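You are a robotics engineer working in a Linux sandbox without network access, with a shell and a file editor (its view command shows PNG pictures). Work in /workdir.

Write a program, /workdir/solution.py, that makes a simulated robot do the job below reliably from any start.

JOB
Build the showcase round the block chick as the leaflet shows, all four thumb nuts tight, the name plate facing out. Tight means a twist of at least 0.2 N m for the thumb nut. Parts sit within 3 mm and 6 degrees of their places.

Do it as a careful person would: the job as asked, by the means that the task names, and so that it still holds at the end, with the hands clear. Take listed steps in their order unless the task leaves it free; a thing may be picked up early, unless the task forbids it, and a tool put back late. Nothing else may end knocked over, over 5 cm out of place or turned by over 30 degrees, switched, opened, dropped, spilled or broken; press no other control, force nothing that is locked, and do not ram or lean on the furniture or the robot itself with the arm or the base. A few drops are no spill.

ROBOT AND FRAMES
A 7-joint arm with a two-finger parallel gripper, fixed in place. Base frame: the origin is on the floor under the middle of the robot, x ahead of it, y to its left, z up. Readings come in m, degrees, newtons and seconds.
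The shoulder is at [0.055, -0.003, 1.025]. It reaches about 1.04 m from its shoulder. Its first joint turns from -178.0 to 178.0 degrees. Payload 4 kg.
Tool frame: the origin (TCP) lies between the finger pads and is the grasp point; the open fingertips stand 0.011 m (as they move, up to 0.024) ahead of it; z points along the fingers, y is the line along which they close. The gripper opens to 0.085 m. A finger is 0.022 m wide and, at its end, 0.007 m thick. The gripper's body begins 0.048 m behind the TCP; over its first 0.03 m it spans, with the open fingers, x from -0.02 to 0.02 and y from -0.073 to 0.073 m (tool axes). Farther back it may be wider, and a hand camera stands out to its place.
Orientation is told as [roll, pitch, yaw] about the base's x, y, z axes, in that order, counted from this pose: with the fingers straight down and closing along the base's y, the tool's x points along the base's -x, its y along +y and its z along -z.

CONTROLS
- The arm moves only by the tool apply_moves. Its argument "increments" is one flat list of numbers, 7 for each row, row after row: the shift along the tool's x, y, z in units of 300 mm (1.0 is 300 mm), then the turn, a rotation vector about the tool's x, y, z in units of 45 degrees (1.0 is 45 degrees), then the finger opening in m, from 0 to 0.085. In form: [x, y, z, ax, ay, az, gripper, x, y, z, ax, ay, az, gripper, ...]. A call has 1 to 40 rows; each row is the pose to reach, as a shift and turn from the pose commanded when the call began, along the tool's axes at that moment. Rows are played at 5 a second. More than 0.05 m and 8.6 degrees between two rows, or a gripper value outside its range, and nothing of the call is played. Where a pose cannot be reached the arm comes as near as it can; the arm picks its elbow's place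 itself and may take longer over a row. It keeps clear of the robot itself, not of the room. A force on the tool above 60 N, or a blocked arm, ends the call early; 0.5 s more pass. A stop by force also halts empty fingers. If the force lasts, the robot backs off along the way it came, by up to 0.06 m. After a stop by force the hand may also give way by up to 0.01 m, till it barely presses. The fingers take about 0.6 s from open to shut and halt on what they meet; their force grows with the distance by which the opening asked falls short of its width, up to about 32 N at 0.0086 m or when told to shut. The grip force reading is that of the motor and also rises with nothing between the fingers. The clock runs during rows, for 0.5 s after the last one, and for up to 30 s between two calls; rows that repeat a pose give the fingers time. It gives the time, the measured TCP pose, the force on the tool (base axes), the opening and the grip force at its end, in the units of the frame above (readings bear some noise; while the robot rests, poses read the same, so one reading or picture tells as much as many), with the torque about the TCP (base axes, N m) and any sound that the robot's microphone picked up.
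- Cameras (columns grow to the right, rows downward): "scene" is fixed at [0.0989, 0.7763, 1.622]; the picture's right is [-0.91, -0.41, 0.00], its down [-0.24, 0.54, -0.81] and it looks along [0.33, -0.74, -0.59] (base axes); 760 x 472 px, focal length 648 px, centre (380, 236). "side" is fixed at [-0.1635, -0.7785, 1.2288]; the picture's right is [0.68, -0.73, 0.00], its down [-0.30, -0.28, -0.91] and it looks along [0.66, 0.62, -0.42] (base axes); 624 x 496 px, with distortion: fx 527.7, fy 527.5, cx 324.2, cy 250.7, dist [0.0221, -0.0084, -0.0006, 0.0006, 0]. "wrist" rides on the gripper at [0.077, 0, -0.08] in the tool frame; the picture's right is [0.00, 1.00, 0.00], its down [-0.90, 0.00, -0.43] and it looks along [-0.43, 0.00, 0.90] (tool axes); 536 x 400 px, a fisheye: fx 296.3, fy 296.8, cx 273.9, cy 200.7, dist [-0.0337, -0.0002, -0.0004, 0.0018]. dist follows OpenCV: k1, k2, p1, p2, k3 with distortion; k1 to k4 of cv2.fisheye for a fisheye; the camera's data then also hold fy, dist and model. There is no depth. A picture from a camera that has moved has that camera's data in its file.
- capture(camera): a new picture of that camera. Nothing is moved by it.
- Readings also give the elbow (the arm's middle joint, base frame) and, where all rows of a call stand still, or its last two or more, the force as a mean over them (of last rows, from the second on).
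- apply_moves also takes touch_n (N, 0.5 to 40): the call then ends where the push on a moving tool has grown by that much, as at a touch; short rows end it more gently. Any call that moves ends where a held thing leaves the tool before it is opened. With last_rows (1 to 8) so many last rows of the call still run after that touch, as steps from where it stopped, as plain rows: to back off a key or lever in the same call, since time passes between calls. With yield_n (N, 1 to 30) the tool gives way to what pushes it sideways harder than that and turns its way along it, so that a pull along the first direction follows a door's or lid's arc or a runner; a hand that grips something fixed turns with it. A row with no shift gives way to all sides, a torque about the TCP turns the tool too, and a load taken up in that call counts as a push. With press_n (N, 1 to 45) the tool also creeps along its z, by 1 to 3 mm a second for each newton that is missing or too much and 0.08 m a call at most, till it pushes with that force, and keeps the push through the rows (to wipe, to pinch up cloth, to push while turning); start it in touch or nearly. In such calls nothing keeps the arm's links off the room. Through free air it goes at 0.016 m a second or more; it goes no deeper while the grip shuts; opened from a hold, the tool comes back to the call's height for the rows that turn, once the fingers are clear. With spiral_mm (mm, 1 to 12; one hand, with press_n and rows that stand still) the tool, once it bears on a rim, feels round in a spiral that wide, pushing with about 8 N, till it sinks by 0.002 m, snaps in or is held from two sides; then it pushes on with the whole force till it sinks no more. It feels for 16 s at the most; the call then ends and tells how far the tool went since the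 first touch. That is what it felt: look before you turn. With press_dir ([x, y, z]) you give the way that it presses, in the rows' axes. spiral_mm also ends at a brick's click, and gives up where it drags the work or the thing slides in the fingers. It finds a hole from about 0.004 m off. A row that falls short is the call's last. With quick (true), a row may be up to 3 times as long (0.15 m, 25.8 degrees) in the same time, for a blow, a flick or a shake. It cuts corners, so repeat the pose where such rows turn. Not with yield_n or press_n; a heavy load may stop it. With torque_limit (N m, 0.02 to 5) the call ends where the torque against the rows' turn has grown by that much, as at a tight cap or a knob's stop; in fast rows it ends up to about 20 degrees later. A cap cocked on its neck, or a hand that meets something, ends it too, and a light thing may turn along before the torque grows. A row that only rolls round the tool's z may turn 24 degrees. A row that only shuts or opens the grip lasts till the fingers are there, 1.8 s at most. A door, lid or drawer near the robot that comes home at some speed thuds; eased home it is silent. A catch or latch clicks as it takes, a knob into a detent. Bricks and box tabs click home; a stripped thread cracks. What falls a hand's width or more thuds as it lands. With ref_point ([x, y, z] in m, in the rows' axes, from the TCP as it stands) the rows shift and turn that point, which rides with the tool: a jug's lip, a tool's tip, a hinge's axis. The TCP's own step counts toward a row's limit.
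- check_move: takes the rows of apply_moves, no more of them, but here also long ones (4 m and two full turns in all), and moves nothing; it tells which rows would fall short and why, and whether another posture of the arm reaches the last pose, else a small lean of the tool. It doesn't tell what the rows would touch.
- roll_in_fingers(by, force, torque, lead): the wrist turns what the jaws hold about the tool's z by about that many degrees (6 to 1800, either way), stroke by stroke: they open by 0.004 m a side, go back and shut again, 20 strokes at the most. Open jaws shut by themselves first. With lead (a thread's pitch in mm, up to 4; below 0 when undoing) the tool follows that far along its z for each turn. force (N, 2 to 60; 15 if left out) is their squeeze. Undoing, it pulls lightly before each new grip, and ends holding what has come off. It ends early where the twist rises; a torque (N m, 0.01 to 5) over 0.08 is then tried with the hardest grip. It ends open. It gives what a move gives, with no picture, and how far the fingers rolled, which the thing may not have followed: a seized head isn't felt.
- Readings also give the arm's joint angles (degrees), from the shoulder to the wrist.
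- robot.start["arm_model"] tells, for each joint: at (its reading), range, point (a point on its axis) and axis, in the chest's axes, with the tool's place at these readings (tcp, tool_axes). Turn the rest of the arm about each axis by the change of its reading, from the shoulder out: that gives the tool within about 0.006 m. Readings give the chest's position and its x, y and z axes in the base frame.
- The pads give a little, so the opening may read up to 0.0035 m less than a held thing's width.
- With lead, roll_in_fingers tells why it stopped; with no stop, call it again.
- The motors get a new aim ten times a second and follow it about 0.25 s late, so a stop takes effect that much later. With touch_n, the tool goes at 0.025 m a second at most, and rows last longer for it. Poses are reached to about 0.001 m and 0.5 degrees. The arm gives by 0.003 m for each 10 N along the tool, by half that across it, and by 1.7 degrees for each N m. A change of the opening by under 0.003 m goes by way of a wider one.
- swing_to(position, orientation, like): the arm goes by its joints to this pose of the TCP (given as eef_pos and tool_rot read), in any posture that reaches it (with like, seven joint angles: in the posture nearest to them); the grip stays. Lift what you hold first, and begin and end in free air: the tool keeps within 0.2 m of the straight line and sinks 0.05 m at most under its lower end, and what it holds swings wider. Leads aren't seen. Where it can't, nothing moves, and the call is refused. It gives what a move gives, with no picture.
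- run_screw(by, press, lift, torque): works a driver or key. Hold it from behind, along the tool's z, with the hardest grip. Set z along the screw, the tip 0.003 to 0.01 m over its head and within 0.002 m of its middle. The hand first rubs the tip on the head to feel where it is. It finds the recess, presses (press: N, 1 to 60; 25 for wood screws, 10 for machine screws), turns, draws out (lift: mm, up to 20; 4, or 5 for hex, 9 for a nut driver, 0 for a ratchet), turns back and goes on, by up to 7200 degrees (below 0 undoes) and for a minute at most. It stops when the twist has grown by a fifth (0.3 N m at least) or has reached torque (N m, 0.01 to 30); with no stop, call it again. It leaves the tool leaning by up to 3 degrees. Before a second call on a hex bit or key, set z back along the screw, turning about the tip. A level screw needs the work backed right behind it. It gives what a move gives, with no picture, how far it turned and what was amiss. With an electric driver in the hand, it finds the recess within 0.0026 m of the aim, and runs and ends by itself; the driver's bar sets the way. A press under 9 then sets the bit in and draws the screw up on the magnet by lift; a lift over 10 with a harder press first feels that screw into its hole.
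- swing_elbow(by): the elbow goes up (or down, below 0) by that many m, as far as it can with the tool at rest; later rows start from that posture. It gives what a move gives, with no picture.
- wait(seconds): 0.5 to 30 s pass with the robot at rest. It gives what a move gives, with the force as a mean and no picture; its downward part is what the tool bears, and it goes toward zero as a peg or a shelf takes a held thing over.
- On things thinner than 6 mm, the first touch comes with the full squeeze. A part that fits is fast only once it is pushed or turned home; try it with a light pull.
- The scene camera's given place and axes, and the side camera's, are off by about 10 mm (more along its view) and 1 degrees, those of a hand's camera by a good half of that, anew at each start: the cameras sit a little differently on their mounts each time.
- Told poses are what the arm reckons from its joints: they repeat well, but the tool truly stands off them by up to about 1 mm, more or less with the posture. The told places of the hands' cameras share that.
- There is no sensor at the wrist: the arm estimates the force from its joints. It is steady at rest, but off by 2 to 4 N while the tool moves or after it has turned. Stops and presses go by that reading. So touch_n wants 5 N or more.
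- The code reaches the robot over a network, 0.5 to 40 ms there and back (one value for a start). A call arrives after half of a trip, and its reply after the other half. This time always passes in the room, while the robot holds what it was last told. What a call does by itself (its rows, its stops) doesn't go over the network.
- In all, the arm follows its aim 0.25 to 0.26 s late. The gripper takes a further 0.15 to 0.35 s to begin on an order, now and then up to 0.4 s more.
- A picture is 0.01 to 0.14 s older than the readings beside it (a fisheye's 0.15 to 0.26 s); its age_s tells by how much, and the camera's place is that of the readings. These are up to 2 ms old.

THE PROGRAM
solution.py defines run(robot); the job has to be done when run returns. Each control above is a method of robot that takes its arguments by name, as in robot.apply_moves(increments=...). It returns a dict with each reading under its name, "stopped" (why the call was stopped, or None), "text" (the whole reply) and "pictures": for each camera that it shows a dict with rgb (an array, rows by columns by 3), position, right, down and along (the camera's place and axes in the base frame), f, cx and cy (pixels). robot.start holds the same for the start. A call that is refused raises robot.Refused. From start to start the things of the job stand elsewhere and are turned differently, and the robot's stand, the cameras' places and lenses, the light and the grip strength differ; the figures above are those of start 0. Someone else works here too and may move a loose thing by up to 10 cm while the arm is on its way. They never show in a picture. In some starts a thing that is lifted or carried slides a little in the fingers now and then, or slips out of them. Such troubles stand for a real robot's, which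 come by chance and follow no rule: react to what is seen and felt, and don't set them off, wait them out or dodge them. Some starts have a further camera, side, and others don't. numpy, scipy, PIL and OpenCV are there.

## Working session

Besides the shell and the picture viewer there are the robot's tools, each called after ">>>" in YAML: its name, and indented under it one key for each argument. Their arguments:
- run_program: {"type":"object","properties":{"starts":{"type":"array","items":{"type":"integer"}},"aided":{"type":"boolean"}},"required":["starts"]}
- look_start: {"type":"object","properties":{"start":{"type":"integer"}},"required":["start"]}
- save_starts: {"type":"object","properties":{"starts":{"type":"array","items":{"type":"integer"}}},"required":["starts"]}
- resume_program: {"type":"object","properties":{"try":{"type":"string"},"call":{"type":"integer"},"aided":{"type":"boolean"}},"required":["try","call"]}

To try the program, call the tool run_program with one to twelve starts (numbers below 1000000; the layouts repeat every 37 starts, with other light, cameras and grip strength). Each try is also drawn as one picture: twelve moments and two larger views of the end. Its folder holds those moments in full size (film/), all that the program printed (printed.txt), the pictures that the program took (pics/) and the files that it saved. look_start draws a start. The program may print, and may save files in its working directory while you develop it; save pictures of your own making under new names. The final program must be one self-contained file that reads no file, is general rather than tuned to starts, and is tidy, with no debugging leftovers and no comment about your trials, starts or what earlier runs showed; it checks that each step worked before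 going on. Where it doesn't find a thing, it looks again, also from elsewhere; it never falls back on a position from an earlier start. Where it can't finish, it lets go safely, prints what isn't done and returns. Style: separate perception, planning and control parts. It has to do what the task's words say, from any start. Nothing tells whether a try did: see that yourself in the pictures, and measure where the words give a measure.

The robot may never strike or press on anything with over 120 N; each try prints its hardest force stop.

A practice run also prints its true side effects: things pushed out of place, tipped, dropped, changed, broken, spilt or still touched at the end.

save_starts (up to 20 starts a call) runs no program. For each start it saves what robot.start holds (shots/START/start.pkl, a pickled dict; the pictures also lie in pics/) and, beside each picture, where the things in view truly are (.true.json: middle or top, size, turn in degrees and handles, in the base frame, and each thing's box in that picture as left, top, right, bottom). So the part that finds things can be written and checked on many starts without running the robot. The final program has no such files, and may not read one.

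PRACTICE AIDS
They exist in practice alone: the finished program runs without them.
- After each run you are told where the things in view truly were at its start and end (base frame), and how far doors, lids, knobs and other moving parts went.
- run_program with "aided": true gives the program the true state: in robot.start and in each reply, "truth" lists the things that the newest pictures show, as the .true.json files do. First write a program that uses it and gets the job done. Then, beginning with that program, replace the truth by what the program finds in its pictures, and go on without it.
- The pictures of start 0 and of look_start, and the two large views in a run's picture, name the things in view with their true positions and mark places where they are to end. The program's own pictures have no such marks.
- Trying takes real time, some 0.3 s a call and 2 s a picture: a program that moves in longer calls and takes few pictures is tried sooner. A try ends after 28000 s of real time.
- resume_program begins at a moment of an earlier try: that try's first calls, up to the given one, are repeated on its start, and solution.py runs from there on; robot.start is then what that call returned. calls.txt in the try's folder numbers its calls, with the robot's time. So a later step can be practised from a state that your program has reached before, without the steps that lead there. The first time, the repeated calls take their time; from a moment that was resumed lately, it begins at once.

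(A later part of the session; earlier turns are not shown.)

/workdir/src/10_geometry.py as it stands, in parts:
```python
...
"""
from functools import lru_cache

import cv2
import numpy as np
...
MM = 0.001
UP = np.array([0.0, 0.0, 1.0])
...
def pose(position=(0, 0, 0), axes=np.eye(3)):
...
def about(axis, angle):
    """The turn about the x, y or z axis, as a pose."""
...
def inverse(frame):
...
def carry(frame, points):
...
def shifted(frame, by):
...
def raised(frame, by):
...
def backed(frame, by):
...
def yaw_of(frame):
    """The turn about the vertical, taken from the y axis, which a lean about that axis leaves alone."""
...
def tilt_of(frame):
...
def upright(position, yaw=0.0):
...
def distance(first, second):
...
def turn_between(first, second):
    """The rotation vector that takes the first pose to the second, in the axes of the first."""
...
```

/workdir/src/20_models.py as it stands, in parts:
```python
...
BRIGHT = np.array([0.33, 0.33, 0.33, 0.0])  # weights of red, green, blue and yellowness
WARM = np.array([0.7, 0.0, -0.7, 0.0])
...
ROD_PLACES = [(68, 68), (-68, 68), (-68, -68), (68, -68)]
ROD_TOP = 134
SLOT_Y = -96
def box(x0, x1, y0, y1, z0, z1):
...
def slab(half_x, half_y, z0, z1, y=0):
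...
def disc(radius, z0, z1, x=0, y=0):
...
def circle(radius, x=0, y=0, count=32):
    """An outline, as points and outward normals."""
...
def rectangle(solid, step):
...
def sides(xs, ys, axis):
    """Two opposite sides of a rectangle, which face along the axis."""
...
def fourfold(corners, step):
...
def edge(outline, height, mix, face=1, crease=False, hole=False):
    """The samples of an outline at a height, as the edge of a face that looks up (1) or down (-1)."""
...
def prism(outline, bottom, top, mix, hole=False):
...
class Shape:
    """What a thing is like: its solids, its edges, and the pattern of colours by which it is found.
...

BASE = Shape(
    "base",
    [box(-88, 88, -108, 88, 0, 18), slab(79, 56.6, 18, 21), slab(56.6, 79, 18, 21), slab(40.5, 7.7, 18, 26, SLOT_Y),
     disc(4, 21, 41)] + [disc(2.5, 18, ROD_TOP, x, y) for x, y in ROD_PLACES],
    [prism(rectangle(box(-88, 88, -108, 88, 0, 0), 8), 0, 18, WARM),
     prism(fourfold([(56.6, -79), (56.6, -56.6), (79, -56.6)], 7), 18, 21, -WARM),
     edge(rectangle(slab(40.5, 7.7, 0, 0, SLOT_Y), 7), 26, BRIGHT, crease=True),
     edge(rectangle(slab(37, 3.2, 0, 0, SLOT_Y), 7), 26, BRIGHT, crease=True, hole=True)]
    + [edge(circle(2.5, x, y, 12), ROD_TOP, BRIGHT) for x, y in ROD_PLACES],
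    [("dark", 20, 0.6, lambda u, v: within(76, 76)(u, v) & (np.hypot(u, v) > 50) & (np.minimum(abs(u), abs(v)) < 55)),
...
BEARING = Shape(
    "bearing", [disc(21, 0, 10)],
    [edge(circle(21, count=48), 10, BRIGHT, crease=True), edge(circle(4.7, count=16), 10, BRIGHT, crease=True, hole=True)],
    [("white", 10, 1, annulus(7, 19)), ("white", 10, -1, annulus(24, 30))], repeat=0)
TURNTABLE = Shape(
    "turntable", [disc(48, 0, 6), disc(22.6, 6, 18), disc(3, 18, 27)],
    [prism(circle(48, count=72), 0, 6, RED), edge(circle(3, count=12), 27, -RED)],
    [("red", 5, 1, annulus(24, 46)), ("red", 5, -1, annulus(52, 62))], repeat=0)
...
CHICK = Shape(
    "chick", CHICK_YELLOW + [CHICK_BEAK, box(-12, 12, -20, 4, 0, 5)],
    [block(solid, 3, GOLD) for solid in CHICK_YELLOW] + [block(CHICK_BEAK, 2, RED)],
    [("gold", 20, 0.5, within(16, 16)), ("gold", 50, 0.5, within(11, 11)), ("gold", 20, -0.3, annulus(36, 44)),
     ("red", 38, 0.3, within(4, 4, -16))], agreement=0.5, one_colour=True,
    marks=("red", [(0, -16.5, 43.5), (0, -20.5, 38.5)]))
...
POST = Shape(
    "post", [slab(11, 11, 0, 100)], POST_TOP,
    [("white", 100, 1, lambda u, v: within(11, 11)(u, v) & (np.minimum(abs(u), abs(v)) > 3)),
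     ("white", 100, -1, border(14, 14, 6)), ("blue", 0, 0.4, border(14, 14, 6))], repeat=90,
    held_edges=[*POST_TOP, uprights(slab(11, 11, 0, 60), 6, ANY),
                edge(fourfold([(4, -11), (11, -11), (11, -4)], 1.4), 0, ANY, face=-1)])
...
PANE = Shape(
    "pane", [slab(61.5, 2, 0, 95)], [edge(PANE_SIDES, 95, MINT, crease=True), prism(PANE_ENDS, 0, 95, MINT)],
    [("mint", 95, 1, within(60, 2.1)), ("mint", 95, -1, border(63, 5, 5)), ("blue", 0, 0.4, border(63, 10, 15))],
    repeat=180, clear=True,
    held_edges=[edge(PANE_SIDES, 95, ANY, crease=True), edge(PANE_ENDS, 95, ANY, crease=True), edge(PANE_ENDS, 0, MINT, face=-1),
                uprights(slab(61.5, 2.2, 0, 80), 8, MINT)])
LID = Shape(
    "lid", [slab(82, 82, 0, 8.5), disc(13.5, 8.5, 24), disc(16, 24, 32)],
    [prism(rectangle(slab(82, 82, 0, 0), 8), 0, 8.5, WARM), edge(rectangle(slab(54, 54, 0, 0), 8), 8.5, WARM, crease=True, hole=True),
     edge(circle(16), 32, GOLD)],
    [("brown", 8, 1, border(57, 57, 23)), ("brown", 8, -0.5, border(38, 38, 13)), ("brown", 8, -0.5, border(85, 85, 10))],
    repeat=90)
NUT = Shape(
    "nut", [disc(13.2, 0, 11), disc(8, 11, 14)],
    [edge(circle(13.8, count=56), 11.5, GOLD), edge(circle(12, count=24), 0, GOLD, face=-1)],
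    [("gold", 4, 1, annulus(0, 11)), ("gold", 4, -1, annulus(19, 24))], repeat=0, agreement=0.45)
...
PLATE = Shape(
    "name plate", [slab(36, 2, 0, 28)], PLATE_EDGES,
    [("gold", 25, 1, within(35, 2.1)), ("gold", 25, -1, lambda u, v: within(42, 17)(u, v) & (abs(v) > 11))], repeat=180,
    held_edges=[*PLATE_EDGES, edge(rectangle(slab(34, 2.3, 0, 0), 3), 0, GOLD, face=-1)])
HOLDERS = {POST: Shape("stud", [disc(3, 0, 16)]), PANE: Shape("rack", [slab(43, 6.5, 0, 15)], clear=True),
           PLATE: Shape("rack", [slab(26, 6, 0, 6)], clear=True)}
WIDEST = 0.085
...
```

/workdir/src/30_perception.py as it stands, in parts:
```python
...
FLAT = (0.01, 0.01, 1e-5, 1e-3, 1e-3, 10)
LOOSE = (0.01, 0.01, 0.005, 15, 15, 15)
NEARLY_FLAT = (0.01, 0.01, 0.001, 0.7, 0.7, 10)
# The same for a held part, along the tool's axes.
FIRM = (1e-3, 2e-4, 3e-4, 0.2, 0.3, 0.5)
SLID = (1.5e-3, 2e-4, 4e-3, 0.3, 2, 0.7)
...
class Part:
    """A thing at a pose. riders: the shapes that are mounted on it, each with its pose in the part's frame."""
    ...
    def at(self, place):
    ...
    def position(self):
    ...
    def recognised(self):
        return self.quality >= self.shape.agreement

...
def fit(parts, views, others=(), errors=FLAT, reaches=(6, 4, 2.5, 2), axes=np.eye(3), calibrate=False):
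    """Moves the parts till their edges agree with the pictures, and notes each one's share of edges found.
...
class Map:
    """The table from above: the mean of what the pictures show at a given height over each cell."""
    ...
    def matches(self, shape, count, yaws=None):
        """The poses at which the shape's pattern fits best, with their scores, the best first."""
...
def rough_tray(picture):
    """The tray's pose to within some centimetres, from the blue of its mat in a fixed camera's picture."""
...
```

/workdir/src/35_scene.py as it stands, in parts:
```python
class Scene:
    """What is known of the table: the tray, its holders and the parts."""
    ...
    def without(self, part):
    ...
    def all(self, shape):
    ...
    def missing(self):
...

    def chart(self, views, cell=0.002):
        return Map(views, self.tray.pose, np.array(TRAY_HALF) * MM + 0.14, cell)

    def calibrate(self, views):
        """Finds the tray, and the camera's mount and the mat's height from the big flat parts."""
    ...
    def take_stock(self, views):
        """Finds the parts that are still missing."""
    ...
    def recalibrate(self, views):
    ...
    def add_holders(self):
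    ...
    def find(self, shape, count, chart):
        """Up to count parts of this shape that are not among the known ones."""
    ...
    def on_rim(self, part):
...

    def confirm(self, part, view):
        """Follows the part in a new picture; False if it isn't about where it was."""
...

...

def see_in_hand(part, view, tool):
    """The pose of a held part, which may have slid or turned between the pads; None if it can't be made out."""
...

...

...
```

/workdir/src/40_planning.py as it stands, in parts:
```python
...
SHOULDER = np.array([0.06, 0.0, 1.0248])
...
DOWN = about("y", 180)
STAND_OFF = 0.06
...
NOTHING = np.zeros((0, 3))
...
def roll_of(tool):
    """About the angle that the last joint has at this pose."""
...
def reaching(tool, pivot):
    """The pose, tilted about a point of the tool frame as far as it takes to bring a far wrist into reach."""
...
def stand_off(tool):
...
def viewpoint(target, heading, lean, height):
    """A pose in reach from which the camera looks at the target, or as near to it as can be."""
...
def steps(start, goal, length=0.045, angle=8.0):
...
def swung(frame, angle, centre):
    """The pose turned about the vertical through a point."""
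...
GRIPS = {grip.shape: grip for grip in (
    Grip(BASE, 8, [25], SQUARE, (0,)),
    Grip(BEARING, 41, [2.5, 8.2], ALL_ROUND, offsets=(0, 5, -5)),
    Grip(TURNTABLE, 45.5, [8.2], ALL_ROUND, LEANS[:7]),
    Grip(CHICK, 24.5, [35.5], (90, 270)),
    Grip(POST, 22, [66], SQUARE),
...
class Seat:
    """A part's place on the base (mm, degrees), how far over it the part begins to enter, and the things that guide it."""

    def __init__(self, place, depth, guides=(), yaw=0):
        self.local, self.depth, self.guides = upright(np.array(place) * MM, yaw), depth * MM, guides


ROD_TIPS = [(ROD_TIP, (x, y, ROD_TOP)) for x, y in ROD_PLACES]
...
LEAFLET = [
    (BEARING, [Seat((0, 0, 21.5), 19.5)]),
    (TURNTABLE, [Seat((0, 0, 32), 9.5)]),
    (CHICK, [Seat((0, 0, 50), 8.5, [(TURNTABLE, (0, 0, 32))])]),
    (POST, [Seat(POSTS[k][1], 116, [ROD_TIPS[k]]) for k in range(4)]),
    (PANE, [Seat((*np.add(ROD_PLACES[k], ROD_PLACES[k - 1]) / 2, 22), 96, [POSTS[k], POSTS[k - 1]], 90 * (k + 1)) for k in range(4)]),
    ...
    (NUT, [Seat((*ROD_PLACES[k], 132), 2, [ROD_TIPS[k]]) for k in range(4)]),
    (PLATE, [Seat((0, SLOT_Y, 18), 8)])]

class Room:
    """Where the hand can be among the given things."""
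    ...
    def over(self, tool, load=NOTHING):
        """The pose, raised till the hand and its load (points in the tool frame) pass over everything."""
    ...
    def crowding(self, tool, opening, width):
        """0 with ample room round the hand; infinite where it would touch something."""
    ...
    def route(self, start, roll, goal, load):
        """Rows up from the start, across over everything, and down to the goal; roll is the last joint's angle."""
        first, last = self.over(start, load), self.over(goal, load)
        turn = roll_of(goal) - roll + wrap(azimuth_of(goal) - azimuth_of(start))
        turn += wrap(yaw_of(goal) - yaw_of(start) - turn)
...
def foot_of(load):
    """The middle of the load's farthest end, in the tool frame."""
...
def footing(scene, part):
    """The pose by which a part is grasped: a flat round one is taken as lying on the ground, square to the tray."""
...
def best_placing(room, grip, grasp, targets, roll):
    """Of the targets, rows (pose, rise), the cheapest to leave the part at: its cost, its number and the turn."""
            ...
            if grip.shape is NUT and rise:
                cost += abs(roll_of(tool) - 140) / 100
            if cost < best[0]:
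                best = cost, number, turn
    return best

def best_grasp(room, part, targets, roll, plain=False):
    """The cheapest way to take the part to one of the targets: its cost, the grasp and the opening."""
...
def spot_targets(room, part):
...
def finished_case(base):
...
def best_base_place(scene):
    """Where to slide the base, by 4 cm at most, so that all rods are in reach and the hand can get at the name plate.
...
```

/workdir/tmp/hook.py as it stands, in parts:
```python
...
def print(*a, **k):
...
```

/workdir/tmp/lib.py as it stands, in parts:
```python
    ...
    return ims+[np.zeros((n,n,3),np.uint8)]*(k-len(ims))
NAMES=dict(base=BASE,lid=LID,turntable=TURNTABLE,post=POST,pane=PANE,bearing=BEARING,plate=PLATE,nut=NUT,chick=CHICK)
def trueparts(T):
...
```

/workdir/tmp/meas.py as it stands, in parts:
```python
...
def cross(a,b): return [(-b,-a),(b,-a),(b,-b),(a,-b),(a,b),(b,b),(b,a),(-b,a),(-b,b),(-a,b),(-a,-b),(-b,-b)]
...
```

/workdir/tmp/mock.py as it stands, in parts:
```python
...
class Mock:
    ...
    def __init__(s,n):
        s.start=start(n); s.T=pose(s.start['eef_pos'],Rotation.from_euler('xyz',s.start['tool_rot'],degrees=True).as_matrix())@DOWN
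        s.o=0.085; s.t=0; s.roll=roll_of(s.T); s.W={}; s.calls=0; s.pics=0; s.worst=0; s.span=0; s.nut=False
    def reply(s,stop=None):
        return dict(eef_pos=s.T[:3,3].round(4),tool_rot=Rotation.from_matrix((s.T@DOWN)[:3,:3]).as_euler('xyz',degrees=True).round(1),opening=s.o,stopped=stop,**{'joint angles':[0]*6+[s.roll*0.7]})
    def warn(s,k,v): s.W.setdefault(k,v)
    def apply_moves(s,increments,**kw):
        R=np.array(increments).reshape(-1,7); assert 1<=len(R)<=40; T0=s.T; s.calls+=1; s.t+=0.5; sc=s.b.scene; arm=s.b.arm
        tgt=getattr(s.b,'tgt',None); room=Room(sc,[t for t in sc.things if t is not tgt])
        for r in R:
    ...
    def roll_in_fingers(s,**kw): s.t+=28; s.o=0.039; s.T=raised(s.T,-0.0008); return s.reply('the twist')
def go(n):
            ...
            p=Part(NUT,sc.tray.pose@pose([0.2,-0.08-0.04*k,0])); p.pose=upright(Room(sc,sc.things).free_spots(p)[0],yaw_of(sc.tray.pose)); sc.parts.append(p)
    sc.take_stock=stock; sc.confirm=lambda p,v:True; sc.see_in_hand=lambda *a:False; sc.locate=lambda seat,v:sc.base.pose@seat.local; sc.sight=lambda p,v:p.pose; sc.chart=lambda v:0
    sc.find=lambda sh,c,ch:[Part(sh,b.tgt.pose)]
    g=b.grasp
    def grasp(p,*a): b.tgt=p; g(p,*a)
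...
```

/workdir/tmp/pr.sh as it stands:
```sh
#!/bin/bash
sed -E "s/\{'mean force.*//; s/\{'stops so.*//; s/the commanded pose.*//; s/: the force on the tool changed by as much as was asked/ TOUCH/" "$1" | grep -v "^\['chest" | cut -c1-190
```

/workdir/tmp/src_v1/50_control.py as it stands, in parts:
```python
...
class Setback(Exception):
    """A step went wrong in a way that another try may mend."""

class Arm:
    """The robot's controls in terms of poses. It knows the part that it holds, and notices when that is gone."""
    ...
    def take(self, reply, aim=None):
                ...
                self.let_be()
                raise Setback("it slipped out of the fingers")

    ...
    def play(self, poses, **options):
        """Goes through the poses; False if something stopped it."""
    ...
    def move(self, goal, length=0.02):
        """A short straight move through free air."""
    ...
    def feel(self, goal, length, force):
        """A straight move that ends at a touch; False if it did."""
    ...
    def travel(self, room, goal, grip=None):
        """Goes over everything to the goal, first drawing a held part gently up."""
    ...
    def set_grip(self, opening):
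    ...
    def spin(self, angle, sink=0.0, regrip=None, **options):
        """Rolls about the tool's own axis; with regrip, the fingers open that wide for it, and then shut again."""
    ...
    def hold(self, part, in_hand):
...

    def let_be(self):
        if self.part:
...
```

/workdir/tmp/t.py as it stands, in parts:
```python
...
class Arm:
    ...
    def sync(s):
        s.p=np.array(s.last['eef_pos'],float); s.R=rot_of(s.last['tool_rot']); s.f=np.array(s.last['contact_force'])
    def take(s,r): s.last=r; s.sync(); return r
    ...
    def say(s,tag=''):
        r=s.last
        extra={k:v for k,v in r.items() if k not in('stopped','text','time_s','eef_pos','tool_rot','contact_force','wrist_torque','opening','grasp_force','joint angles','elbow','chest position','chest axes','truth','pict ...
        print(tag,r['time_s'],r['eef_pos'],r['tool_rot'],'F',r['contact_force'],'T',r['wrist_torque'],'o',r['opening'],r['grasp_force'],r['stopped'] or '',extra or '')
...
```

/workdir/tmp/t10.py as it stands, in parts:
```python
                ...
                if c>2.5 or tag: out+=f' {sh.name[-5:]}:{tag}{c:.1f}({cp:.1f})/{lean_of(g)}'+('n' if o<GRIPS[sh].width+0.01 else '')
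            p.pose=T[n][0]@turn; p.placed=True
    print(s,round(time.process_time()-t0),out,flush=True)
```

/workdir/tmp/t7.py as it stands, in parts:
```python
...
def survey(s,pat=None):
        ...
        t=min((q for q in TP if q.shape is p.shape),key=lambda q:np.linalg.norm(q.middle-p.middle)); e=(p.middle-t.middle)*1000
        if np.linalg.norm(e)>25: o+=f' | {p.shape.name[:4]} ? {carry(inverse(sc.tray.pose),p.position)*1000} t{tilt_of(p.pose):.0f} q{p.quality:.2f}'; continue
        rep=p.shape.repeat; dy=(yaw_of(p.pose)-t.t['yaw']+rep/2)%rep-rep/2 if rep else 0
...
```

View /workdir/tmp/m.png

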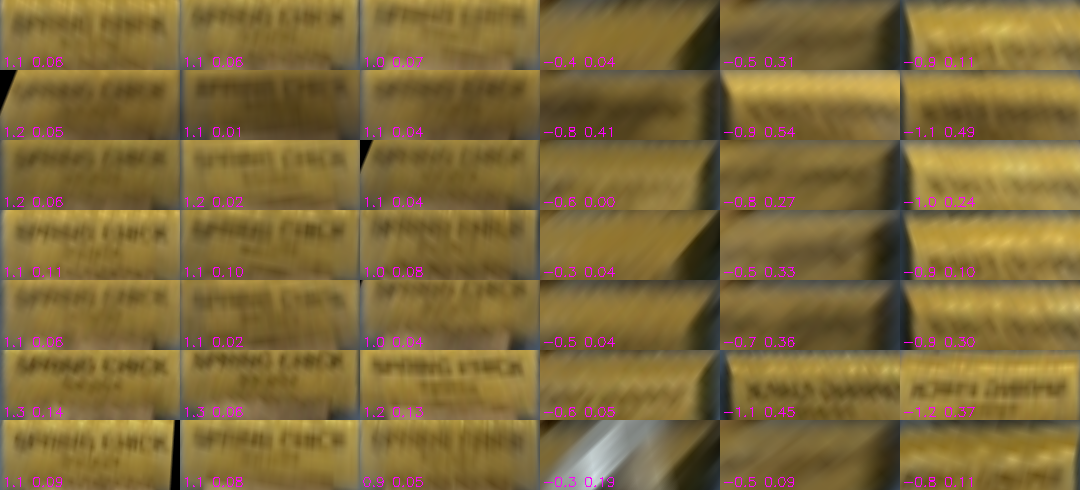

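```bash
cd /workdir; python3 - <<'E'
import re
def sub(f,a,b,n=1):
    s=open(f).read(); assert s.count(a)>=1,(f,a); open(f,'w').write(s.replace(a,b) if n==0 else s.replace(a,b,n))
M='src/20_models.py'
sub(M,'circle(4.7, count=16)','circle(5.1, count=16)')
sub(M,'''BASE = Shape(
    "base",
    [box(-88, 88, -108, 88, 0, 18), slab(79, 56.6, 18, 21), slab(56.6, 79, 18, 21), slab(40.5, 7.7, 18, 26, SLOT_Y),
     disc(4, 21, 41)] + [disc(2.5, 18, ROD_TOP, x, y) for x, y in ROD_PLACES],
    [prism(rectangle(box(-88, 88, -108, 88, 0, 0), 8), 0, 18, WARM),
     prism(fourfold([(56.6, -79), (56.6, -56.6), (79, -56.6)], 7), 18, 21, -WARM),
     edge(rectangle(slab(40.5, 7.7, 0, 0, SLOT_Y), 7), 26, BRIGHT, crease=True),
     edge(rectangle(slab(37, 3.2, 0, 0, SLOT_Y), 7), 26, BRIGHT, crease=True, hole=True)]
''','''SLOT_SOLID = slab(40.5, 7.7, 18, 26, SLOT_Y)
SLOT = Shape(
    "slot", [SLOT_SOLID],
    [edge(rectangle(SLOT_SOLID, 7), 26, BRIGHT, crease=True),
     edge(rectangle(slab(37, 3.2, 0, 0, SLOT_Y), 7), 26, BRIGHT, crease=True, hole=True)])

BASE = Shape(
    "base",
    [box(-88, 88, -108, 88, 0, 18), slab(79, 56.6, 18, 21), slab(56.6, 79, 18, 21), SLOT_SOLID, disc(4, 21, 41)]
    + [disc(2.5, 18, ROD_TOP, x, y) for x, y in ROD_PLACES],
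    [prism(rectangle(box(-88, 88, -108, 88, 0, 0), 8), 0, 18, WARM),
     prism(fourfold([(56.6, -79), (56.6, -56.6), (79, -56.6)], 7), 18, 21, -WARM), SLOT.edges]
''')
S='src/35_scene.py'
s=open(S).read()
a=s.index('    def confirm(self'); b=s.index('def see_in_hand')
s=s[:a]+'''    def find_again(self, part, views):
        """Gives a part that was lost the pose at which the pictures show it; False if they don't."""
        self.parts.remove(part)
        found = self.find_build(part, views) if part.riders else self.find(part.shape, 1, self.chart(views))
        self.parts.append(part)
        if found:
            part.pose = found[0].pose
        return bool(found)

    def find_build(self, base, views):
        """The base with what is mounted on it, sought by the lid where that is on."""
        shape, local = next((rider for rider in base.riders if rider[0] is LID), (BASE, np.eye(4)))
        trials = [base.at(place @ about("z", turn) @ inverse(local))
                  for _, place in self.chart(views, 0.004, local[2, 3]).matches(shape, 2) for turn in range(0, 360, 90)]
        for trial in trials:
            fit([trial], views, self.things, FLAT, (9, 6, 4, 2.5, 2))
        best = max(trials, key=lambda trial: trial.quality)
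        return [best] if best.recognised else []

    def confirm(self, part, view):
        """Follows the part in a new picture; False if it isn't about where it was."""
        trial = part.at(part.pose)
        fit([trial], [view], self.without(part), FLAT, (8, 5, 3, 2, 2))
        if trial.recognised and distance(trial.pose, part.pose) < 8 * MM:
            part.pose = trial.pose
            return True
        return False

    def sight(self, shape, local, view):
        """The pose at which the picture shows a shape that is to be at this place on the base; None if it doesn't."""
        place = self.base.pose @ local
        others = [thing for thing in self.things if thing.shape is not shape or distance(thing.pose, place) > 10 * MM]
        trials = [Part(shape, place @ pose((x * MM, y * MM, 0))) for x, y in ((0, 0), (2, 0), (0, 2), (-2, 0), (0, -2))]
        for trial in trials:
            fit([trial], [view], others, ON_BASE, (4, 3, 2, 2))
        best = max(trials, key=lambda trial: trial.quality - 0.04 * distance(trial.pose, place) / MM)
        return best.pose if best.recognised and distance(best.pose, place) < 3.5 * MM else None

    def locate(self, seat, view):
        """The seat's pose as the picture shows it: by the things that guide the part in, else by the whole build."""
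        place = self.by_guides(seat, view)
        if place is None and self.confirm(self.base, view):
            place = self.by_guides(seat, view)
            return self.base.pose @ seat.local if place is None else place
        return place

    def by_guides(self, seat, view):
        sights = [(self.sight(shape, local, view), (self.base.pose @ local)[:3, 3]) for shape, local in seat.guides]
        pairs = np.array([(expected, seen[:3, 3]) for seen, expected in sights if seen is not None])
        if not len(pairs):
            return None
        middles = pairs.mean(0)
        before, after = (pairs - middles).transpose(1, 0, 2)
        turn = np.degrees(np.sum(np.cross(before, after)[:, 2]) / (np.sum(before ** 2) + 1e-9))
        return upright(middles[1], turn) @ shifted(self.base.pose @ seat.local, -middles[0])


'''+s[b:]
s=s.replace('''    def chart(self, views, cell=0.002):
        return Map(views, self.tray.pose, np''','''    def chart(self, views, cell=0.002, height=0.0):
        return Map(views, raised(self.tray.pose, height), np''')
open(S,'w').write(s)
P='src/30_perception.py'
sub(P,'NEARLY_FLAT = (0.01, 0.01, 0.001, 0.7, 0.7, 10)\n','NEARLY_FLAT = (0.01, 0.01, 0.001, 0.7, 0.7, 10)\nON_BASE = (1e-3, 1e-3, 1e-5, 1e-3, 1e-3, 1)\n')
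sub(P,'return self.quality >= self.shape.agreement','return self.quality >= (0.42 if self.riders else self.shape.agreement)')
L='src/40_planning.py'
sub(L,'''    def __init__(self, place, depth, guides=(), yaw=0):
        self.local, self.depth, self.guides = upright(np.array(place) * MM, yaw), depth * MM, guides
''','''    def __init__(self, place, depth, guides=(), yaw=0):
        self.local, self.depth = upright(np.array(place) * MM, yaw), depth * MM
        self.guides = [(shape, pose(np.array(at) * MM)) for shape, at in guides]
''')
sub(L,'Seat((0, SLOT_Y, 18), 8)','Seat((0, SLOT_Y, 18), 8, [(SLOT, (0, 0, 0))])')
sub(L,'''        first, last = self.over(start, load), self.over(goal, load)
''','''        if np.linalg.norm(goal[:2, 3] - start[:2, 3]) < 5 * MM and np.linalg.norm(turn_between(start, goal)) < 5:
            return steps(start, goal, 0.02)
        first, last = self.over(start, load), self.over(goal, load)
''')
sub(L,'''                cost += abs(roll_of(tool) - 140) / 100
''','''                cost += abs(roll_of(tool) - 140) / 100
            if grip.shape is PLATE and rise:
                cost += room.crowding(raised(tool, 0.09), grip.width, grip.width)
''')
C='src/50_control.py'
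sub(C,'''class Arm:''','''class Slip(Setback):
    """The part has left the fingers."""


class Arm:''')
sub(C,'raise Setback("it slipped out','raise Slip("it slipped out')
sub('src/10_geometry.py','from functools import lru_cache\n','from functools import lru_cache\n')
E
cat > src/60_job.py <<'E'


# ======================================================================== the job

# Where the camera looks in the tray's frame (m), the hand's heading against the tray, and its lean.
SURVEY = [(-0.24, 0, 0, 15), (0.08, -0.03, 0, -15), (0.3, 0, -10, 10), (0.3, -0.04, -90, 15), (0.1, -0.04, -90, 15),
          (-0.1, -0.04, -90, 10), (-0.3, -0.04, -90, 15), (-0.28, 0, -160, 5), (-0.04, 0, -180, -15), (0.2, 0, -180, 20)]
# Where a part that stands on the rim of its seat is tried next (mm).
PROBES = [(0, 0), (0, 0), (1.1, 0), (0, 1.1), (-1.1, 0), (0, -1.1), (1.3, 1.3), (-1.3, -1.3), (-1.3, 1.3), (1.3, -1.3)]
TRIES = 8
THREAD_PITCH = 1.0 * MM
FREE_TURN = 1950  # how far a nut surely runs before it meets the lid
STROKE = 276
JAMMED, TIGHT = 0.9, 0.35  # N m
NUT_TRAVEL = 5.5 * MM


class Unfinished(Exception):
    """The job can't go on."""


class Builder:
    def __init__(self, robot):
        self.robot, self.arm = robot, Arm(robot)
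        self.scene = Scene(rough_tray(robot.start["pictures"]["scene"]))
        self.planned, self.done = [], []
        self.lost, self.just_found, self.setbacks = [], None, 0
        self.taken_from = self.taken_as = np.eye(4)

    def room(self, but=None):
        return Room(self.scene, self.scene.without(but))

    def spots(self, part):
        return spot_targets(Room(self.scene, self.scene.without(part) + self.planned), part)

    def look(self):
        return self.arm.look(self.scene.camera)

    # ---------------------------------------------------------------- finding things

    def view_from(self, target, heading, lean, height):
        goal = viewpoint(target, heading, lean, height)
        room = self.room()
        self.arm.travel(room, room.over(goal, self.arm.load), None if self.arm.part else WIDEST)
        return self.look()

    def views_round(self, target, height):
        heading, turn = yaw_of(self.arm.tool), -np.sign(self.arm.roll + 0.1)
        return (self.view_from(target, heading + turn * angle, lean, height) for angle, lean in ((0, 20), (45, -5), (90, 10)))

    def tour(self, shift=0.0):
        tray = self.scene.tray.pose
        stations = [(carry(tray, (u + shift, v + shift, 0)), yaw_of(tray) + heading, lean, 0.31) for u, v, heading, lean in SURVEY]
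        ends = [abs(roll_of(viewpoint(*stations[k])) - self.arm.roll) for k in (0, -1)]
        return [self.view_from(*station) for station in stations[::1 if ends[0] < ends[1] else -1]]

    def survey(self):
        scene = self.scene
        for shift in (0, 0.03, -0.03):
            views = self.tour(shift)
            if not scene.calibrated:
                scene.calibrate(views)
            if scene.calibrated:
                first_sight = not scene.parts
                scene.take_stock(views)
                if first_sight:
                    scene.recalibrate(views)
                if not scene.missing():
                    return scene.add_holders()
        raise Unfinished("not found: " + ", ".join(shape.name for shape in scene.missing()))

    def search(self, part):
        """Finds a part anew: round the place where it was last seen, then all over the tray."""
        scene = self.scene
        near = list(self.views_round(np.array([*part.position[:2], scene.tray.position[2]]), 0.33 if part.riders else 0.27))
        if not scene.find_again(part, near) and not any(scene.find_again(part, self.tour(shift)) for shift in (0, 0.03)):
            raise Unfinished(f"the {part.shape.name} can't be found")
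        self.just_found = part

    def seen_in(self, seat, shape):
        """The pose at which pictures show a part in its seat: from where the hand is, else from other sides."""
        scene = self.scene
        for view in chain([self.look()], self.views_round(carry(scene.base.pose, seat.local[:3, 3]), 0.24)):
            scene.confirm(scene.base, view)
            place = scene.sight(shape, seat.local, view)
            if place is not None:
                return place
        raise Setback("it isn't in its place")

    # ---------------------------------------------------------------- taking and leaving a part

    def grasp(self, part, grasp, opening):
        """Brings the fingers round the part, where a last picture shows it, and shuts them on it."""
        arm, scene, width = self.arm, self.scene, GRIPS[part.shape].width
        if grasp is None:
            raise Setback("there is no room to grasp it")
        arm.travel(self.room(), stand_off(footing(scene, part) @ grasp), opening)
        view = self.look()
        if not scene.confirm(part, view) and part is not self.just_found:
            raise Setback("it isn't where it was")
        self.just_found, goal = None, footing(scene, part) @ grasp
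        arm.move(backed(goal, STAND_OFF - 0.015))
        if not any(arm.feel(goal, 0.005, 8) or distance(arm.tool, goal) < 1.5 * MM for _ in range(2)):
            arm.move(backed(arm.command, STAND_OFF))
            raise Setback("something is in the fingers' way")
        arm.set_grip(0.0)
        if not max(width - 4 * MM, width / 2) < arm.opening < width + 3 * MM:
            arm.release(opening)
            raise Setback("the fingers didn't shut on it")
        miss = inverse(arm.tool) @ goal
        arm.hold(part, pose(miss[:3, 3] * (1, 0, 1)) @ about("y", turn_between(arm.tool, goal)[1]) @ inverse(grasp))
        self.taken_from, self.taken_as = part.pose, arm.in_hand

    def placing(self, part, targets):
        """The number of the target that suits the held part best, and the turn with which to leave it there."""
        cost, number, turn = best_placing(self.room(part), GRIPS[part.shape], inverse(self.arm.in_hand), targets, self.arm.roll)
        if cost == np.inf:
            raise Setback("it can't be put there as it is held")
        return number, turn

    def set_down(self):
        """Puts the held part back where it came from if it needs its rack or much room, else on a free spot."""
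        arm, part, place = self.arm, self.arm.part, self.taken_from
        if part.shape not in (PANE, PLATE, LID):
            targets = self.spots(part)
            number, turn = self.placing(part, targets)
            place = targets[number][0] @ turn
        arm.travel(self.room(part), raised(place, 0.035) @ inverse(arm.in_hand))
        arm.look_at_load(self.look())
        self.sink(place, -1.5 * MM, 3 * MM, 6, 4 * MM)
        arm.release(GRIPS[part.shape].released)
        part.pose = place

    def relocate(self, part):
        self.grasp(part, *best_grasp(self.room(part), part, self.spots(part), self.arm.roll)[1:])
        self.set_down()

    def fetch(self, part, seat):
        """Takes the part for its seat; a small one that lies awkwardly is first moved to a free spot."""
        scene = self.scene
        for _ in range(3):
            target = [(scene.base.pose @ seat.local, seat.depth + 5 * MM)]
            cost, grasp, opening = best_grasp(self.room(part), part, target, self.arm.roll, plain=part.shape is NUT)
            steady = tilt_of(part.pose) < 4 and not scene.on_rim(part)
            if part.shape not in (NUT, BEARING, CHICK) or (steady and cost < 6):
                return self.grasp(part, grasp, opening)
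            self.relocate(part)
        raise Setback("there is no room to grasp it")

    # ---------------------------------------------------------------- putting a part in

    def aim(self, part, seat, turn):
        """Looks at the held part and at its seat from close by, and gives the seat's pose."""
        arm, scene, room = self.arm, self.scene, self.room(part)
        tool = raised(scene.base.pose @ seat.local @ turn, seat.depth + 0.04) @ inverse(arm.in_hand)
        if part.shape is not PLATE:
            tool = room.over(shifted(tool, carry(about("z", yaw_of(tool)), (0.03, 0, 0))), arm.load)
        arm.travel(room, tool)
        view = self.look()
        if not arm.look_at_load(view) and self.setbacks < 2:
            raise Setback("it can't be made out in the fingers")
        slid = distance(arm.in_hand, self.taken_as) > (2.5 if part.shape is NUT else 12) * MM
        if slid or np.linalg.norm(turn_between(arm.in_hand, self.taken_as)) > 8:
            raise Setback("it has slid in the fingers")
        place = scene.locate(seat, view)
        if place is None:
            self.lost.append(scene.base)
            raise Setback("its seat isn't where it was")
        return place @ turn

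    def sink(self, place, level, step, force, enough):
        """Lowers the held part along the upright axis of a pose to a level over it; gives the height that it reached.

        After a touch it pushes again, till it is down far enough or that gains nothing.
        """
        arm, part = self.arm, self.arm.part

        def height():
            return carry(inverse(place), part.position)[2]

        for push in range(6):
            before = height()
            levels = np.linspace(before, level, 2 + int(abs(before - level) / step))[1:]
            rows = [reaching(place @ pose(each * UP) @ inverse(arm.in_hand), foot_of(arm.load)) for each in levels]
            if arm.play(rows, touch_n=force) or height() < enough or (push and before - height() < MM):
                break
        return height()

    def lower(self, part, place, depth):
        """Lowers the held part into its seat; False if it stands on something or is turned in the fingers by that."""
        arm = self.arm
        if depth > 0.05:
            if self.sink(place, depth - 7 * MM, 2 * MM, 6, depth - 5 * MM) > depth - 4 * MM or arm.load_has_turned(self.look()):
                return False
            self.sink(place, 6 * MM, 5 * MM, 10, 8 * MM)
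        height = self.sink(place, -2 * MM, 2 * MM, 6 if part.shape in (NUT, LID) else 8, min(2 * MM, depth / 2))
        return height < min(8 * MM, 0.55 * depth) and (part.shape is NUT or not arm.load_has_turned(self.look()))

    def insert(self, part, seat):
        """Puts the held part into its seat, trying round about where it doesn't go in at once."""
        arm = self.arm
        turn = self.placing(part, [(self.scene.base.pose @ seat.local, seat.depth + 5 * MM)])[1]
        for probe in PROBES:
            place = self.aim(part, seat, turn) @ pose((*np.multiply(probe, MM), 0))
            entry = place @ pose((seat.depth + 8 * MM) * UP) @ inverse(arm.in_hand)
            arm.travel(self.room(part), reaching(entry, foot_of(arm.load)))
            if self.lower(part, place, seat.depth):
                return
            arm.move(reaching(raised(arm.command, entry[2, 3] - arm.command[2, 3]), foot_of(arm.load)), 0.01)
        raise Setback("it doesn't go in")

    # ---------------------------------------------------------------- the nuts

    def start_thread(self, nut):
        """Gives the nut that stands on its rod its first turn; tells how far that was."""
        arm = self.arm
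        start, turn = arm.command, np.clip(arm.roll + STROKE / 2, 120, STROKE)
        arm.play([raised(swung(start, -angle, nut.position), -MM - THREAD_PITCH * angle / 360)
                  for angle in np.linspace(0, turn, int(turn / 8) + 2)], torque_limit=JAMMED)
        return turn

    def run_down(self, place, turned):
        """Spins the nut down its rod with a light grip, in long strokes."""
        arm, grip = self.arm, GRIPS[NUT]
        tool = raised(place, -THREAD_PITCH * turned / 360) @ grip.grasp(0, 3.5 * MM, 0, 0)
        tool = swung(tool, STROKE / 2 - roll_of(tool), place[:3, 3])
        arm.travel(self.room(), reaching(raised(tool, 0.015), np.zeros(3)), grip.released)
        if not arm.feel(tool, 0.005, 8) and distance(arm.tool, tool) > 2 * MM:
            raise Setback("something is in the fingers' way")
        arm.set_grip(grip.width - 5 * MM)
        while True:
            if abs(arm.opening - grip.width) > 3 * MM:
                raise Unfinished("a nut isn't on its rod")
            stroke = min(STROKE, FREE_TURN - turned)
            free = arm.spin(stroke, torque_limit=JAMMED)
            turned += stroke
            stroke = min(STROKE, FREE_TURN - turned)
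            if not free or stroke < 90:
                return
            arm.spin(-stroke, THREAD_PITCH * stroke / 360, regrip=grip.width + 8 * MM)

    def tighten(self):
        """Turns the nut between the fingers till it has stopped them twice in a row."""
        arm, stops = self.arm, 0
        for _ in range(8):
            arm.take(self.robot.roll_in_fingers(by=60 if stops else 360, force=15, torque=TIGHT, lead=THREAD_PITCH / MM))
            stops = stops + 1 if "twist" in (arm.reply["stopped"] or "") else 0
            if stops == 2:
                return True
        return False

    def screw(self, seat, place, turned):
        try:
            self.run_down(place, turned)
            if self.tighten():
                self.done.append(seat)
        finally:
            self.arm.release(GRIPS[NUT].released)

    # ---------------------------------------------------------------- the steps

    def persist(self, part, action):
        """Tries an action on a part till it works. After a setback it empties the hand and looks for what is lost."""
        for self.setbacks in range(TRIES):
            try:
                if self.arm.part:
                    self.set_down()
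                while self.lost:
                    self.search(self.lost[-1])
                    self.lost.pop()
                return action()
            except (Setback, self.robot.Refused) as setback:
                print(f"{part.shape.name}: {setback}; trying again")
                if part in self.scene.parts and part not in self.lost:
                    self.lost.insert(0, part)
        raise Unfinished(f"the {part.shape.name} went wrong {TRIES} times")

    def make_room(self):
        """Slides the base to where all of the job is in reach, after moving small parts that would be in the way."""
        scene = self.scene
        place, in_the_way = best_base_place(scene)
        case = finished_case(place)
        for nut in scene.all(NUT):
            room = Room(scene, [scene.tray, *scene.holders, *scene.all(PLATE), *case])
            later = 0 if nut in in_the_way else best_grasp(room, nut, spot_targets(room, nut), 0)[0]
            if later > 5 and best_grasp(self.room(nut), nut, self.spots(nut), 0)[0] < later - 2:
                in_the_way.append(nut)
        self.planned = case[:1]
        for part in in_the_way:
            self.persist(part, lambda: self.relocate(part))
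        self.planned, origin = [], scene.base.pose
        if distance(place, origin) > 5 * MM:
            self.persist(scene.base, lambda: self.slide_base(origin, place))

    def slide_base(self, origin, place):
        """Slides the base by its pin, unless it is no longer where the move was planned from."""
        base, arm, grip = self.scene.base, self.arm, GRIPS[BASE]
        if distance(base.pose, origin) > 5 * MM:
            return
        room, grasps = self.room(base), [grip.grasp(heading, *grip.styles[0][2:]) for heading in grip.headings]
        costs = [room.cost(base.pose @ grasp, 0.03, grip.width, NOTHING) + abs(roll_of(base.pose @ grasp) - arm.roll) / 300
                 for grasp in grasps]
        self.grasp(base, grasps[np.argmin(costs)], 0.03)
        arm.feel(shifted(arm.command, (place[:3, 3] - base.position) * (1, 1, 0)), 0.004, 20)
        arm.release(0.04)
        self.search(base)

    def mount(self, part, seat):
        """Takes a part to its seat, leaves it there, and sees that it is in."""
        arm, scene, turned = self.arm, self.scene, 0
        self.fetch(part, seat)
        try:
            self.insert(part, seat)
            if part.shape is NUT:
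                turned = self.start_thread(part)
        except Slip:
            if np.linalg.norm((scene.base.pose @ seat.local)[:2, 3] - part.position[:2]) > 0.04:
                raise
        arm.release(GRIPS[part.shape].released)
        place = self.seen_in(seat, part.shape)
        scene.parts.remove(part)
        scene.base.riders.append((part.shape, raised(seat.local, -NUT_TRAVEL if part.shape is NUT else 0)))
        return place, turned

    def build(self):
        self.survey()
        self.make_room()
        for shape, seats in LEAFLET:
            for seat in sorted(seats, key=lambda seat: -np.linalg.norm(carry(self.scene.base.pose, seat.local[:3, 3]) - SHOULDER)):
                part = min(self.scene.all(shape), key=lambda part: np.linalg.norm(part.position - SHOULDER))
                place, turned = self.persist(part, lambda: self.mount(part, seat))
                if shape is NUT:
                    self.persist(part, lambda: self.screw(seat, place, turned))
                else:
                    self.done.append(seat)

    def withdraw(self):
        """Sets a part that is still held down, and takes the hand clear of the work."""
        arm = self.arm
        if arm.part:
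            self.set_down()
        arm.move(reaching(raised(self.room().over(arm.command), 0.06), np.zeros(3)))


def run(robot):
    builder = Builder(robot)
    try:
        builder.build()
    except (Unfinished, Setback, robot.Refused) as trouble:
        print(f"Stopped: {trouble}.")
    try:
        builder.withdraw()
    except (Setback, robot.Refused) as trouble:
        print(f"The hand couldn't withdraw: {trouble}.")
    undone = [shape.name for shape, seats in LEAFLET for seat in seats if seat not in builder.done]
    print(f"Not in place or not tight: {', '.join(undone)}." if undone else "The showcase is built.")
E
python3 - <<'E'
def sub(f,a,b):
    s=open(f).read(); assert a in s,(f,a); open(f,'w').write(s.replace(a,b,1))
sub('/workdir/src/10_geometry.py','from functools import lru_cache\n','from functools import lru_cache\nfrom itertools import chain\n')
sub('/workdir/src/50_control.py','''    def let_be(self):''','''    def look_at_load(self, view):
        """Notes how the picture shows the held part to sit; False if it can't be made out."""
        place = see_in_hand(self.part, view, self.tool)
        if place is not None:
            self.part.pose, self.in_hand = place, inverse(self.tool) @ place
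        return place is not None

    def load_has_turned(self, view):
        place = see_in_hand(self.part, view, self.tool)
        return place is not None and np.linalg.norm(turn_between(self.part.pose, place)[:2]) > 3

    def let_be(self):''')
E
```

```text
(no output)
```

```bash
cd /workdir; python3 - <<'E'
def sub(f,a,b):
    s=open(f).read(); assert a in s,(f,a); open(f,'w').write(s.replace(a,b,1))
J='src/60_job.py'
sub(J,'''            targets = self.spots(part)
            number, turn = self.placing(part, targets)
            place = targets[number][0] @ turn
''','''            targets = self.spots(part)
            _, number, turn = self.placing(part, targets)
            place = place if turn is None else targets[number][0] @ turn
''')
sub(J,'''        """The number of the target that suits the held part best, and the turn with which to leave it there."""
        cost, number, turn = best_placing(self.room(part), GRIPS[part.shape], inverse(self.arm.in_hand), targets, self.arm.roll)
        if cost == np.inf:
            raise Setback("it can't be put there as it is held")
        return number, turn
''','''        return best_placing(self.room(part), GRIPS[part.shape], inverse(self.arm.in_hand), targets, self.arm.roll)
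''')
sub(J,'''seat.depth + 5 * MM)])[1]
''','''seat.depth + 5 * MM)])[2]
        if turn is None:
            raise Setback("it can't be put in as it is held")
''')
E
cat > tmp/hook.py <<'E'


# ---- DEV HOOK
import pickle, time, traceback
np.set_printoptions(precision=1, suppress=True, linewidth=200)
_L = open("log.txt", "w"); _B = {}; _n = [0, 0, 0]
_KEY = {"base": BASE, "lid": LID, "turntable": TURNTABLE, "post": POST, "pane": PANE, "bearing": BEARING, "plate": PLATE, "nut": NUT, "chick": CHICK}
class _Abort(BaseException): pass
def _log(*a):
    b = _B.get("b"); t = b.arm.reply.get("time_s", 0) if b else 0
    print(f"{t:6.1f} c{_n[1]}", *a, file=_L, flush=True)
def _p(m): return "None" if m is None else f"{m[:3,3]*1000} y{yaw_of(m):.1f} t{tilt_of(m):.1f}"
def _true(part):
    T = _B.get("truth") or []
    T = T["things"] if isinstance(T, dict) else T
    C = [t for t in T if any(k in t["name"] and s is part.shape for k, s in _KEY.items())]
    if not C: return ""
    c = carry(part.pose, [0, {BASE: -0.01, CHICK: 0.004}.get(part.shape, 0), part.shape.height / 2])
    t = min(C, key=lambda t: np.linalg.norm(t["centre"] - c)); r = part.shape.repeat
    if part.shape is NUT and np.linalg.norm(t["centre"] - c) > 0.03: return ""
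    return f"ERR{(c - t['centre'])*1000}" + (f" dy{(yaw_of(part.pose) - t['yaw'] + r/2) % r - r/2:.1f}" if r else "") + (f" TILT{t['tilt']}" if t["tilt"] else "")
class _Robot:
    def __init__(s, r): s.r = r; s.start = r.start; s.Refused = r.Refused
    def __getattr__(s, k):
        def f(**kw):
            _n[1] += 1
            try: r = getattr(s.r, k)(**kw)
            except s.Refused as e: _log("REFUSED", k, e); raise
            if r.get("truth"): _B["truth"] = r["truth"]
            if k != "capture":
                txt = r["text"]; snd = [l for l in txt.split("\n") if "sound" in l.lower() or "heard" in l.lower()]
                if r["stopped"] or snd or k != "apply_moves" or VERBOSE:
                    _log("   >", k[:5], len(kw.get("increments", [])) // 7, {a[:5]: b for a, b in kw.items() if a in ("by", "touch_n")}, np.array(r["eef_pos"]) * 1000, np.array(r["tool_rot"]), "F", np.array(r["contact_force"]), "Tz", r["wrist_torque"][2], f"o{r['opening']*1000:.1f} g{r['grasp_force']}", "J7", round(r["joint angles"][6]), (r["stopped"] or "").replace("stopped in ", "").replace("the force on the tool changed by as much as was asked", "touch")[:60], snd or "", r.get("fingers rolled", ""))
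                if r.get("time_s", 0) > LIMIT: raise _Abort("time")
            return r
        return f
def _state(b):
    names = {s: k for k, s in _KEY.items()}
    return dict(parts=[(names[m.shape], m.pose, m is not p, m.held) for p in b.scene.parts for m in p.members], tray=b.scene.tray.pose, mount=b.scene.camera.mount, gains=b.scene.camera.gains,
                holders=[([k for k, s in _KEY.items() if HOLDERS.get(s) is p.shape][0], p.pose) for p in b.scene.holders], in_hand=b.arm.in_hand, tool=b.arm.tool, call=_n[1], filled=len(b.done))
def _wrap(cls, name, before=None, after=None):
    old = getattr(cls, name)
    def new(self, *a, **k):
        ctx = before(self, *a, **k) if before else None
        r = old(self, *a, **k)
        if after: after(self, r, ctx, *a, **k)
        return r
    setattr(cls, name, new)
def _look(b, v, ctx):
    import inspect
    who = [f.function for f in inspect.stack(0)[2:5] if f.function not in ("new", "<listcomp>", "<lambda>", "<genexpr>")][0]
    _n[0] += 1
    pic = dict(rgb=v.rgb, position=v.told[:3, 3], right=v.told[:3, 0], down=v.told[:3, 1], along=v.told[:3, 2], f=v.focal[0], fy=v.focal[1], cx=v.centre[0], cy=v.centre[1], dist=v.distortion)
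    pickle.dump(dict(pictures=dict(wrist=pic), arm=dict(opening=v.opening), truth=_B.get("truth"), state=_state(b)), open(f"v{_n[0]:03d}_{who}.pkl", "wb"))
_wrap(Builder, "look", after=_look)
_fit = fit; _last = []
def fit(parts, *a, **k):
    _fit(parts, *a, **k); _last.append(parts[0]); del _last[:-90]
def _q(m): return next((f"q{p.quality:.2f}/{p.edges_seen}" for p in _last if p.pose is m), f"best q{max(p.quality for p in _last):.2f}")
def _pre(self, part, *a): _last.clear(); return getattr(part, "pose", None)
_wrap(Scene, "confirm", _pre, lambda s, r, c, p, v: _log(f"  v{_n[0]} confirm", p.shape.name, r, _q(_last[-1].pose), "d", (_last[-1].position - c[:3, 3]) * 1000, _true(p)))
_wrap(Scene, "sight", _pre, lambda s, r, c, sh, local, v: _log(f"  v{_n[0]} sight", sh.name, _q(r), "NONE" if r is None else (r[:3, 3] - (s.base.pose @ local)[:3, 3]) * 1000, "" if r is None else _true(Part(sh, r))))
_sih = see_in_hand
def see_in_hand(part, view, tool):
    _last.clear(); r = _sih(part, view, tool)
    _log(f"  v{_n[0]} hand", part.shape.name, _q(r), f"n{len(_last)}", "NONE" if r is None else f"tool d{(r[:3, 3] - part.position) @ tool[:3, :3] * 1000} r{turn_between(inverse(tool) @ part.pose, inverse(tool) @ r)} " + _true(part.at(r)))
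    return r
def _survey(b, r, ctx):
    _log("mount", b.scene.camera.mount[:3, 3] * 1000, turn_between(np.eye(4), b.scene.camera.mount), "tray", _p(b.scene.tray.pose))
    _B["truth"] = b.robot.start.get("truth")
    for p in b.scene.parts: _log("  survey", p.shape.name, _p(p.pose), f"q{p.quality:.2f}", _true(p))
_wrap(Builder, "survey", after=_survey)
_wrap(Builder, "search", lambda b, p, *a: _log("SEARCH", p.shape.name, _p(p.pose)), lambda b, r, c, p, *a: _log("FOUND", p.shape.name, _p(p.pose), _true(p)))
_wrap(Builder, "grasp", lambda b, p, g, o: g is None or _log("GRASP", p.shape.name, f"lean {tilt_of(g @ DOWN):.0f} at", g[:3, 3] * 1000, f"open {o*1000:.0f}"), lambda b, r, c, p, *a: _log("   held", f"{b.arm.opening*1000:.1f} g{b.arm.reply['grasp_force']}"))
_wrap(Builder, "sink", after=lambda b, r, c, p, level, *a: _log(f"   sink to {level*1000:.1f}: {r*1000:.1f}"))
_wrap(Builder, "lower", after=lambda b, r, c, p, *a: _log("   lower", r, p.shape.name))
_wrap(Builder, "relocate", lambda b, p: _log("RELOCATE", p.shape.name))
_wrap(Builder, "set_down", lambda b: _log("SET DOWN"))
_wrap(Builder, "mount", lambda b, p, s: _log("MOUNT", p.shape.name, f"cpu {time.process_time():.0f} real {time.time() - _B['t0']:.0f}"))
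_wrap(Arm, "swing", lambda a, room, goal: _log("SWING", _p(goal), _p(a.tool)))
_wrap(Builder, "__init__", after=lambda b, *a: _B.update(b=b))
for _name in ("start_thread", "screw"):
    _wrap(Builder, _name, lambda b, *a: (globals().update(VERBOSE=True), _log("SCREW", _p(b.arm.tool), _p(a[1]) if len(a) > 1 else _p(a[0].pose)))[0], lambda *a: globals().update(VERBOSE=False))
_print = print
def print(*a, **k):
    if "file" not in k:
        _log("PRINT", *a); _n[2] += "trying again" in str(a)
        if _n[2] > SETBACKS: raise _Abort("setbacks")
    _print(*a, **k)
_run = run
def run(robot):
    _B["t0"] = time.time()
    try: _run(_Robot(robot))
    except _Abort as e: _log("ABORT", e); _print("ABORT", e)
    except Exception: _log(traceback.format_exc()); raise
    _log("END real", round(time.time() - _B["t0"]))
VERBOSE, LIMIT, SETBACKS = False, 1400, 8
E
cat > tmp/x_plate.py <<'E'
def _build(self):
    self.survey(); self.make_room()
    seat = LEAFLET[-1][1][0]; part = self.scene.all(PLATE)[0]
    room = Builder.room
    Builder.room = lambda s, but=None: Room(s.scene, s.scene.without(but) + finished_case(s.scene.base.pose))
    self.persist(part, lambda: self.mount(part, seat))
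Builder.build = _build
LIMIT, SETBACKS = 220, 2
E
cat > tmp/brief.py <<'E'
import sys,re
skip=re.compile(sys.argv[2]) if len(sys.argv)>2 else None
for l in open(sys.argv[1]+'/log.txt'):
    l=re.sub(r'\s+',' ',l.rstrip()).replace('[ ','[').replace(' ]',']')
    l=re.sub(r'-0\.(?=[ \]])','0',l); l=re.sub(r'(\d)\.(?=[ \]])',r'\1',l)
    if not (skip and skip.search(l)): print(l[:220])
E
python3 - <<'E'
s=open('/workdir/tmp/mock.py').read()
a=s.index("    sc.take_stock=stock;"); b=s.index("    g=b.grasp")
s=s[:a]+"    sc.take_stock=stock; sc.confirm=lambda p,v:True; globals()['see_in_hand']=lambda p,v,t:p.pose; sc.sight=lambda sh,l,v:sc.base.pose@l; sc.find_again=lambda p,v:True\n"+s[b:]
s=s.replace("room=Room(sc,[t for t in sc.things if t is not tgt])","room=Room(sc,[t for t in sc.without(tgt) if not (tgt and tgt.shape is t.shape and distance(t.pose,tgt.pose)<0.012)])")
open('/workdir/tmp/mock.py','w').write(s)
s=open('/workdir/tmp/t10.py').read().replace('p.placed=True','pass'); open('/workdir/tmp/t10.py','w').write(s)
E
export OMP_NUM_THREADS=1; (timeout 500 python3 tmp/mock.py 0 2 8 33 > tmp/a.txt 2>&1 &  timeout 500 python3 tmp/mock.py 5 13 1 20 > tmp/b.txt 2>&1; wait); cat tmp/a.txt tmp/b.txt
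```

```text
0 t 959 calls 259 pics 82 roll 141 span 0.7275 {'hit bearing': (17, [-36.0, 9.0, 44.0]), 'hit name plate': (254, [62.0, 21.0, 134.0])}
2 t 974 calls 267 pics 84 roll 160 span 0.6833 {'hit bearing': (17, [-18.0, 14.0, 44.0])}
8 t 1010 calls 285 pics 90 roll 180 span 0.7288 {'hit bearing': (35, [-20.0, 40.0, 44.0]), 'hit name plate': (280, [-20.0, -58.0, 134.0])}
33 t 995 calls 276 pics 88 roll 168 span 0.729 {'hit bearing': (35, [-29.0, 27.0, 44.0]), 'hit name plate': (271, [69.0, 26.0, 134.0])}
5 t 966 calls 260 pics 82 roll 460 span 0.7288 {'hit bearing': (17, [-27.0, 21.0, 44.0])}
13 t 990 calls 277 pics 88 roll 161 span 0.7289 {}
1 t 977 calls 269 pics 86 roll 170 span 0.7289 {'hit name plate': (264, [-19.0, -92.0, 134.0])}
20 t 987 calls 277 pics 88 roll 171 span 0.6887 {'hit name plate': (272, [-20.0, -58.0, 134.0])}
```

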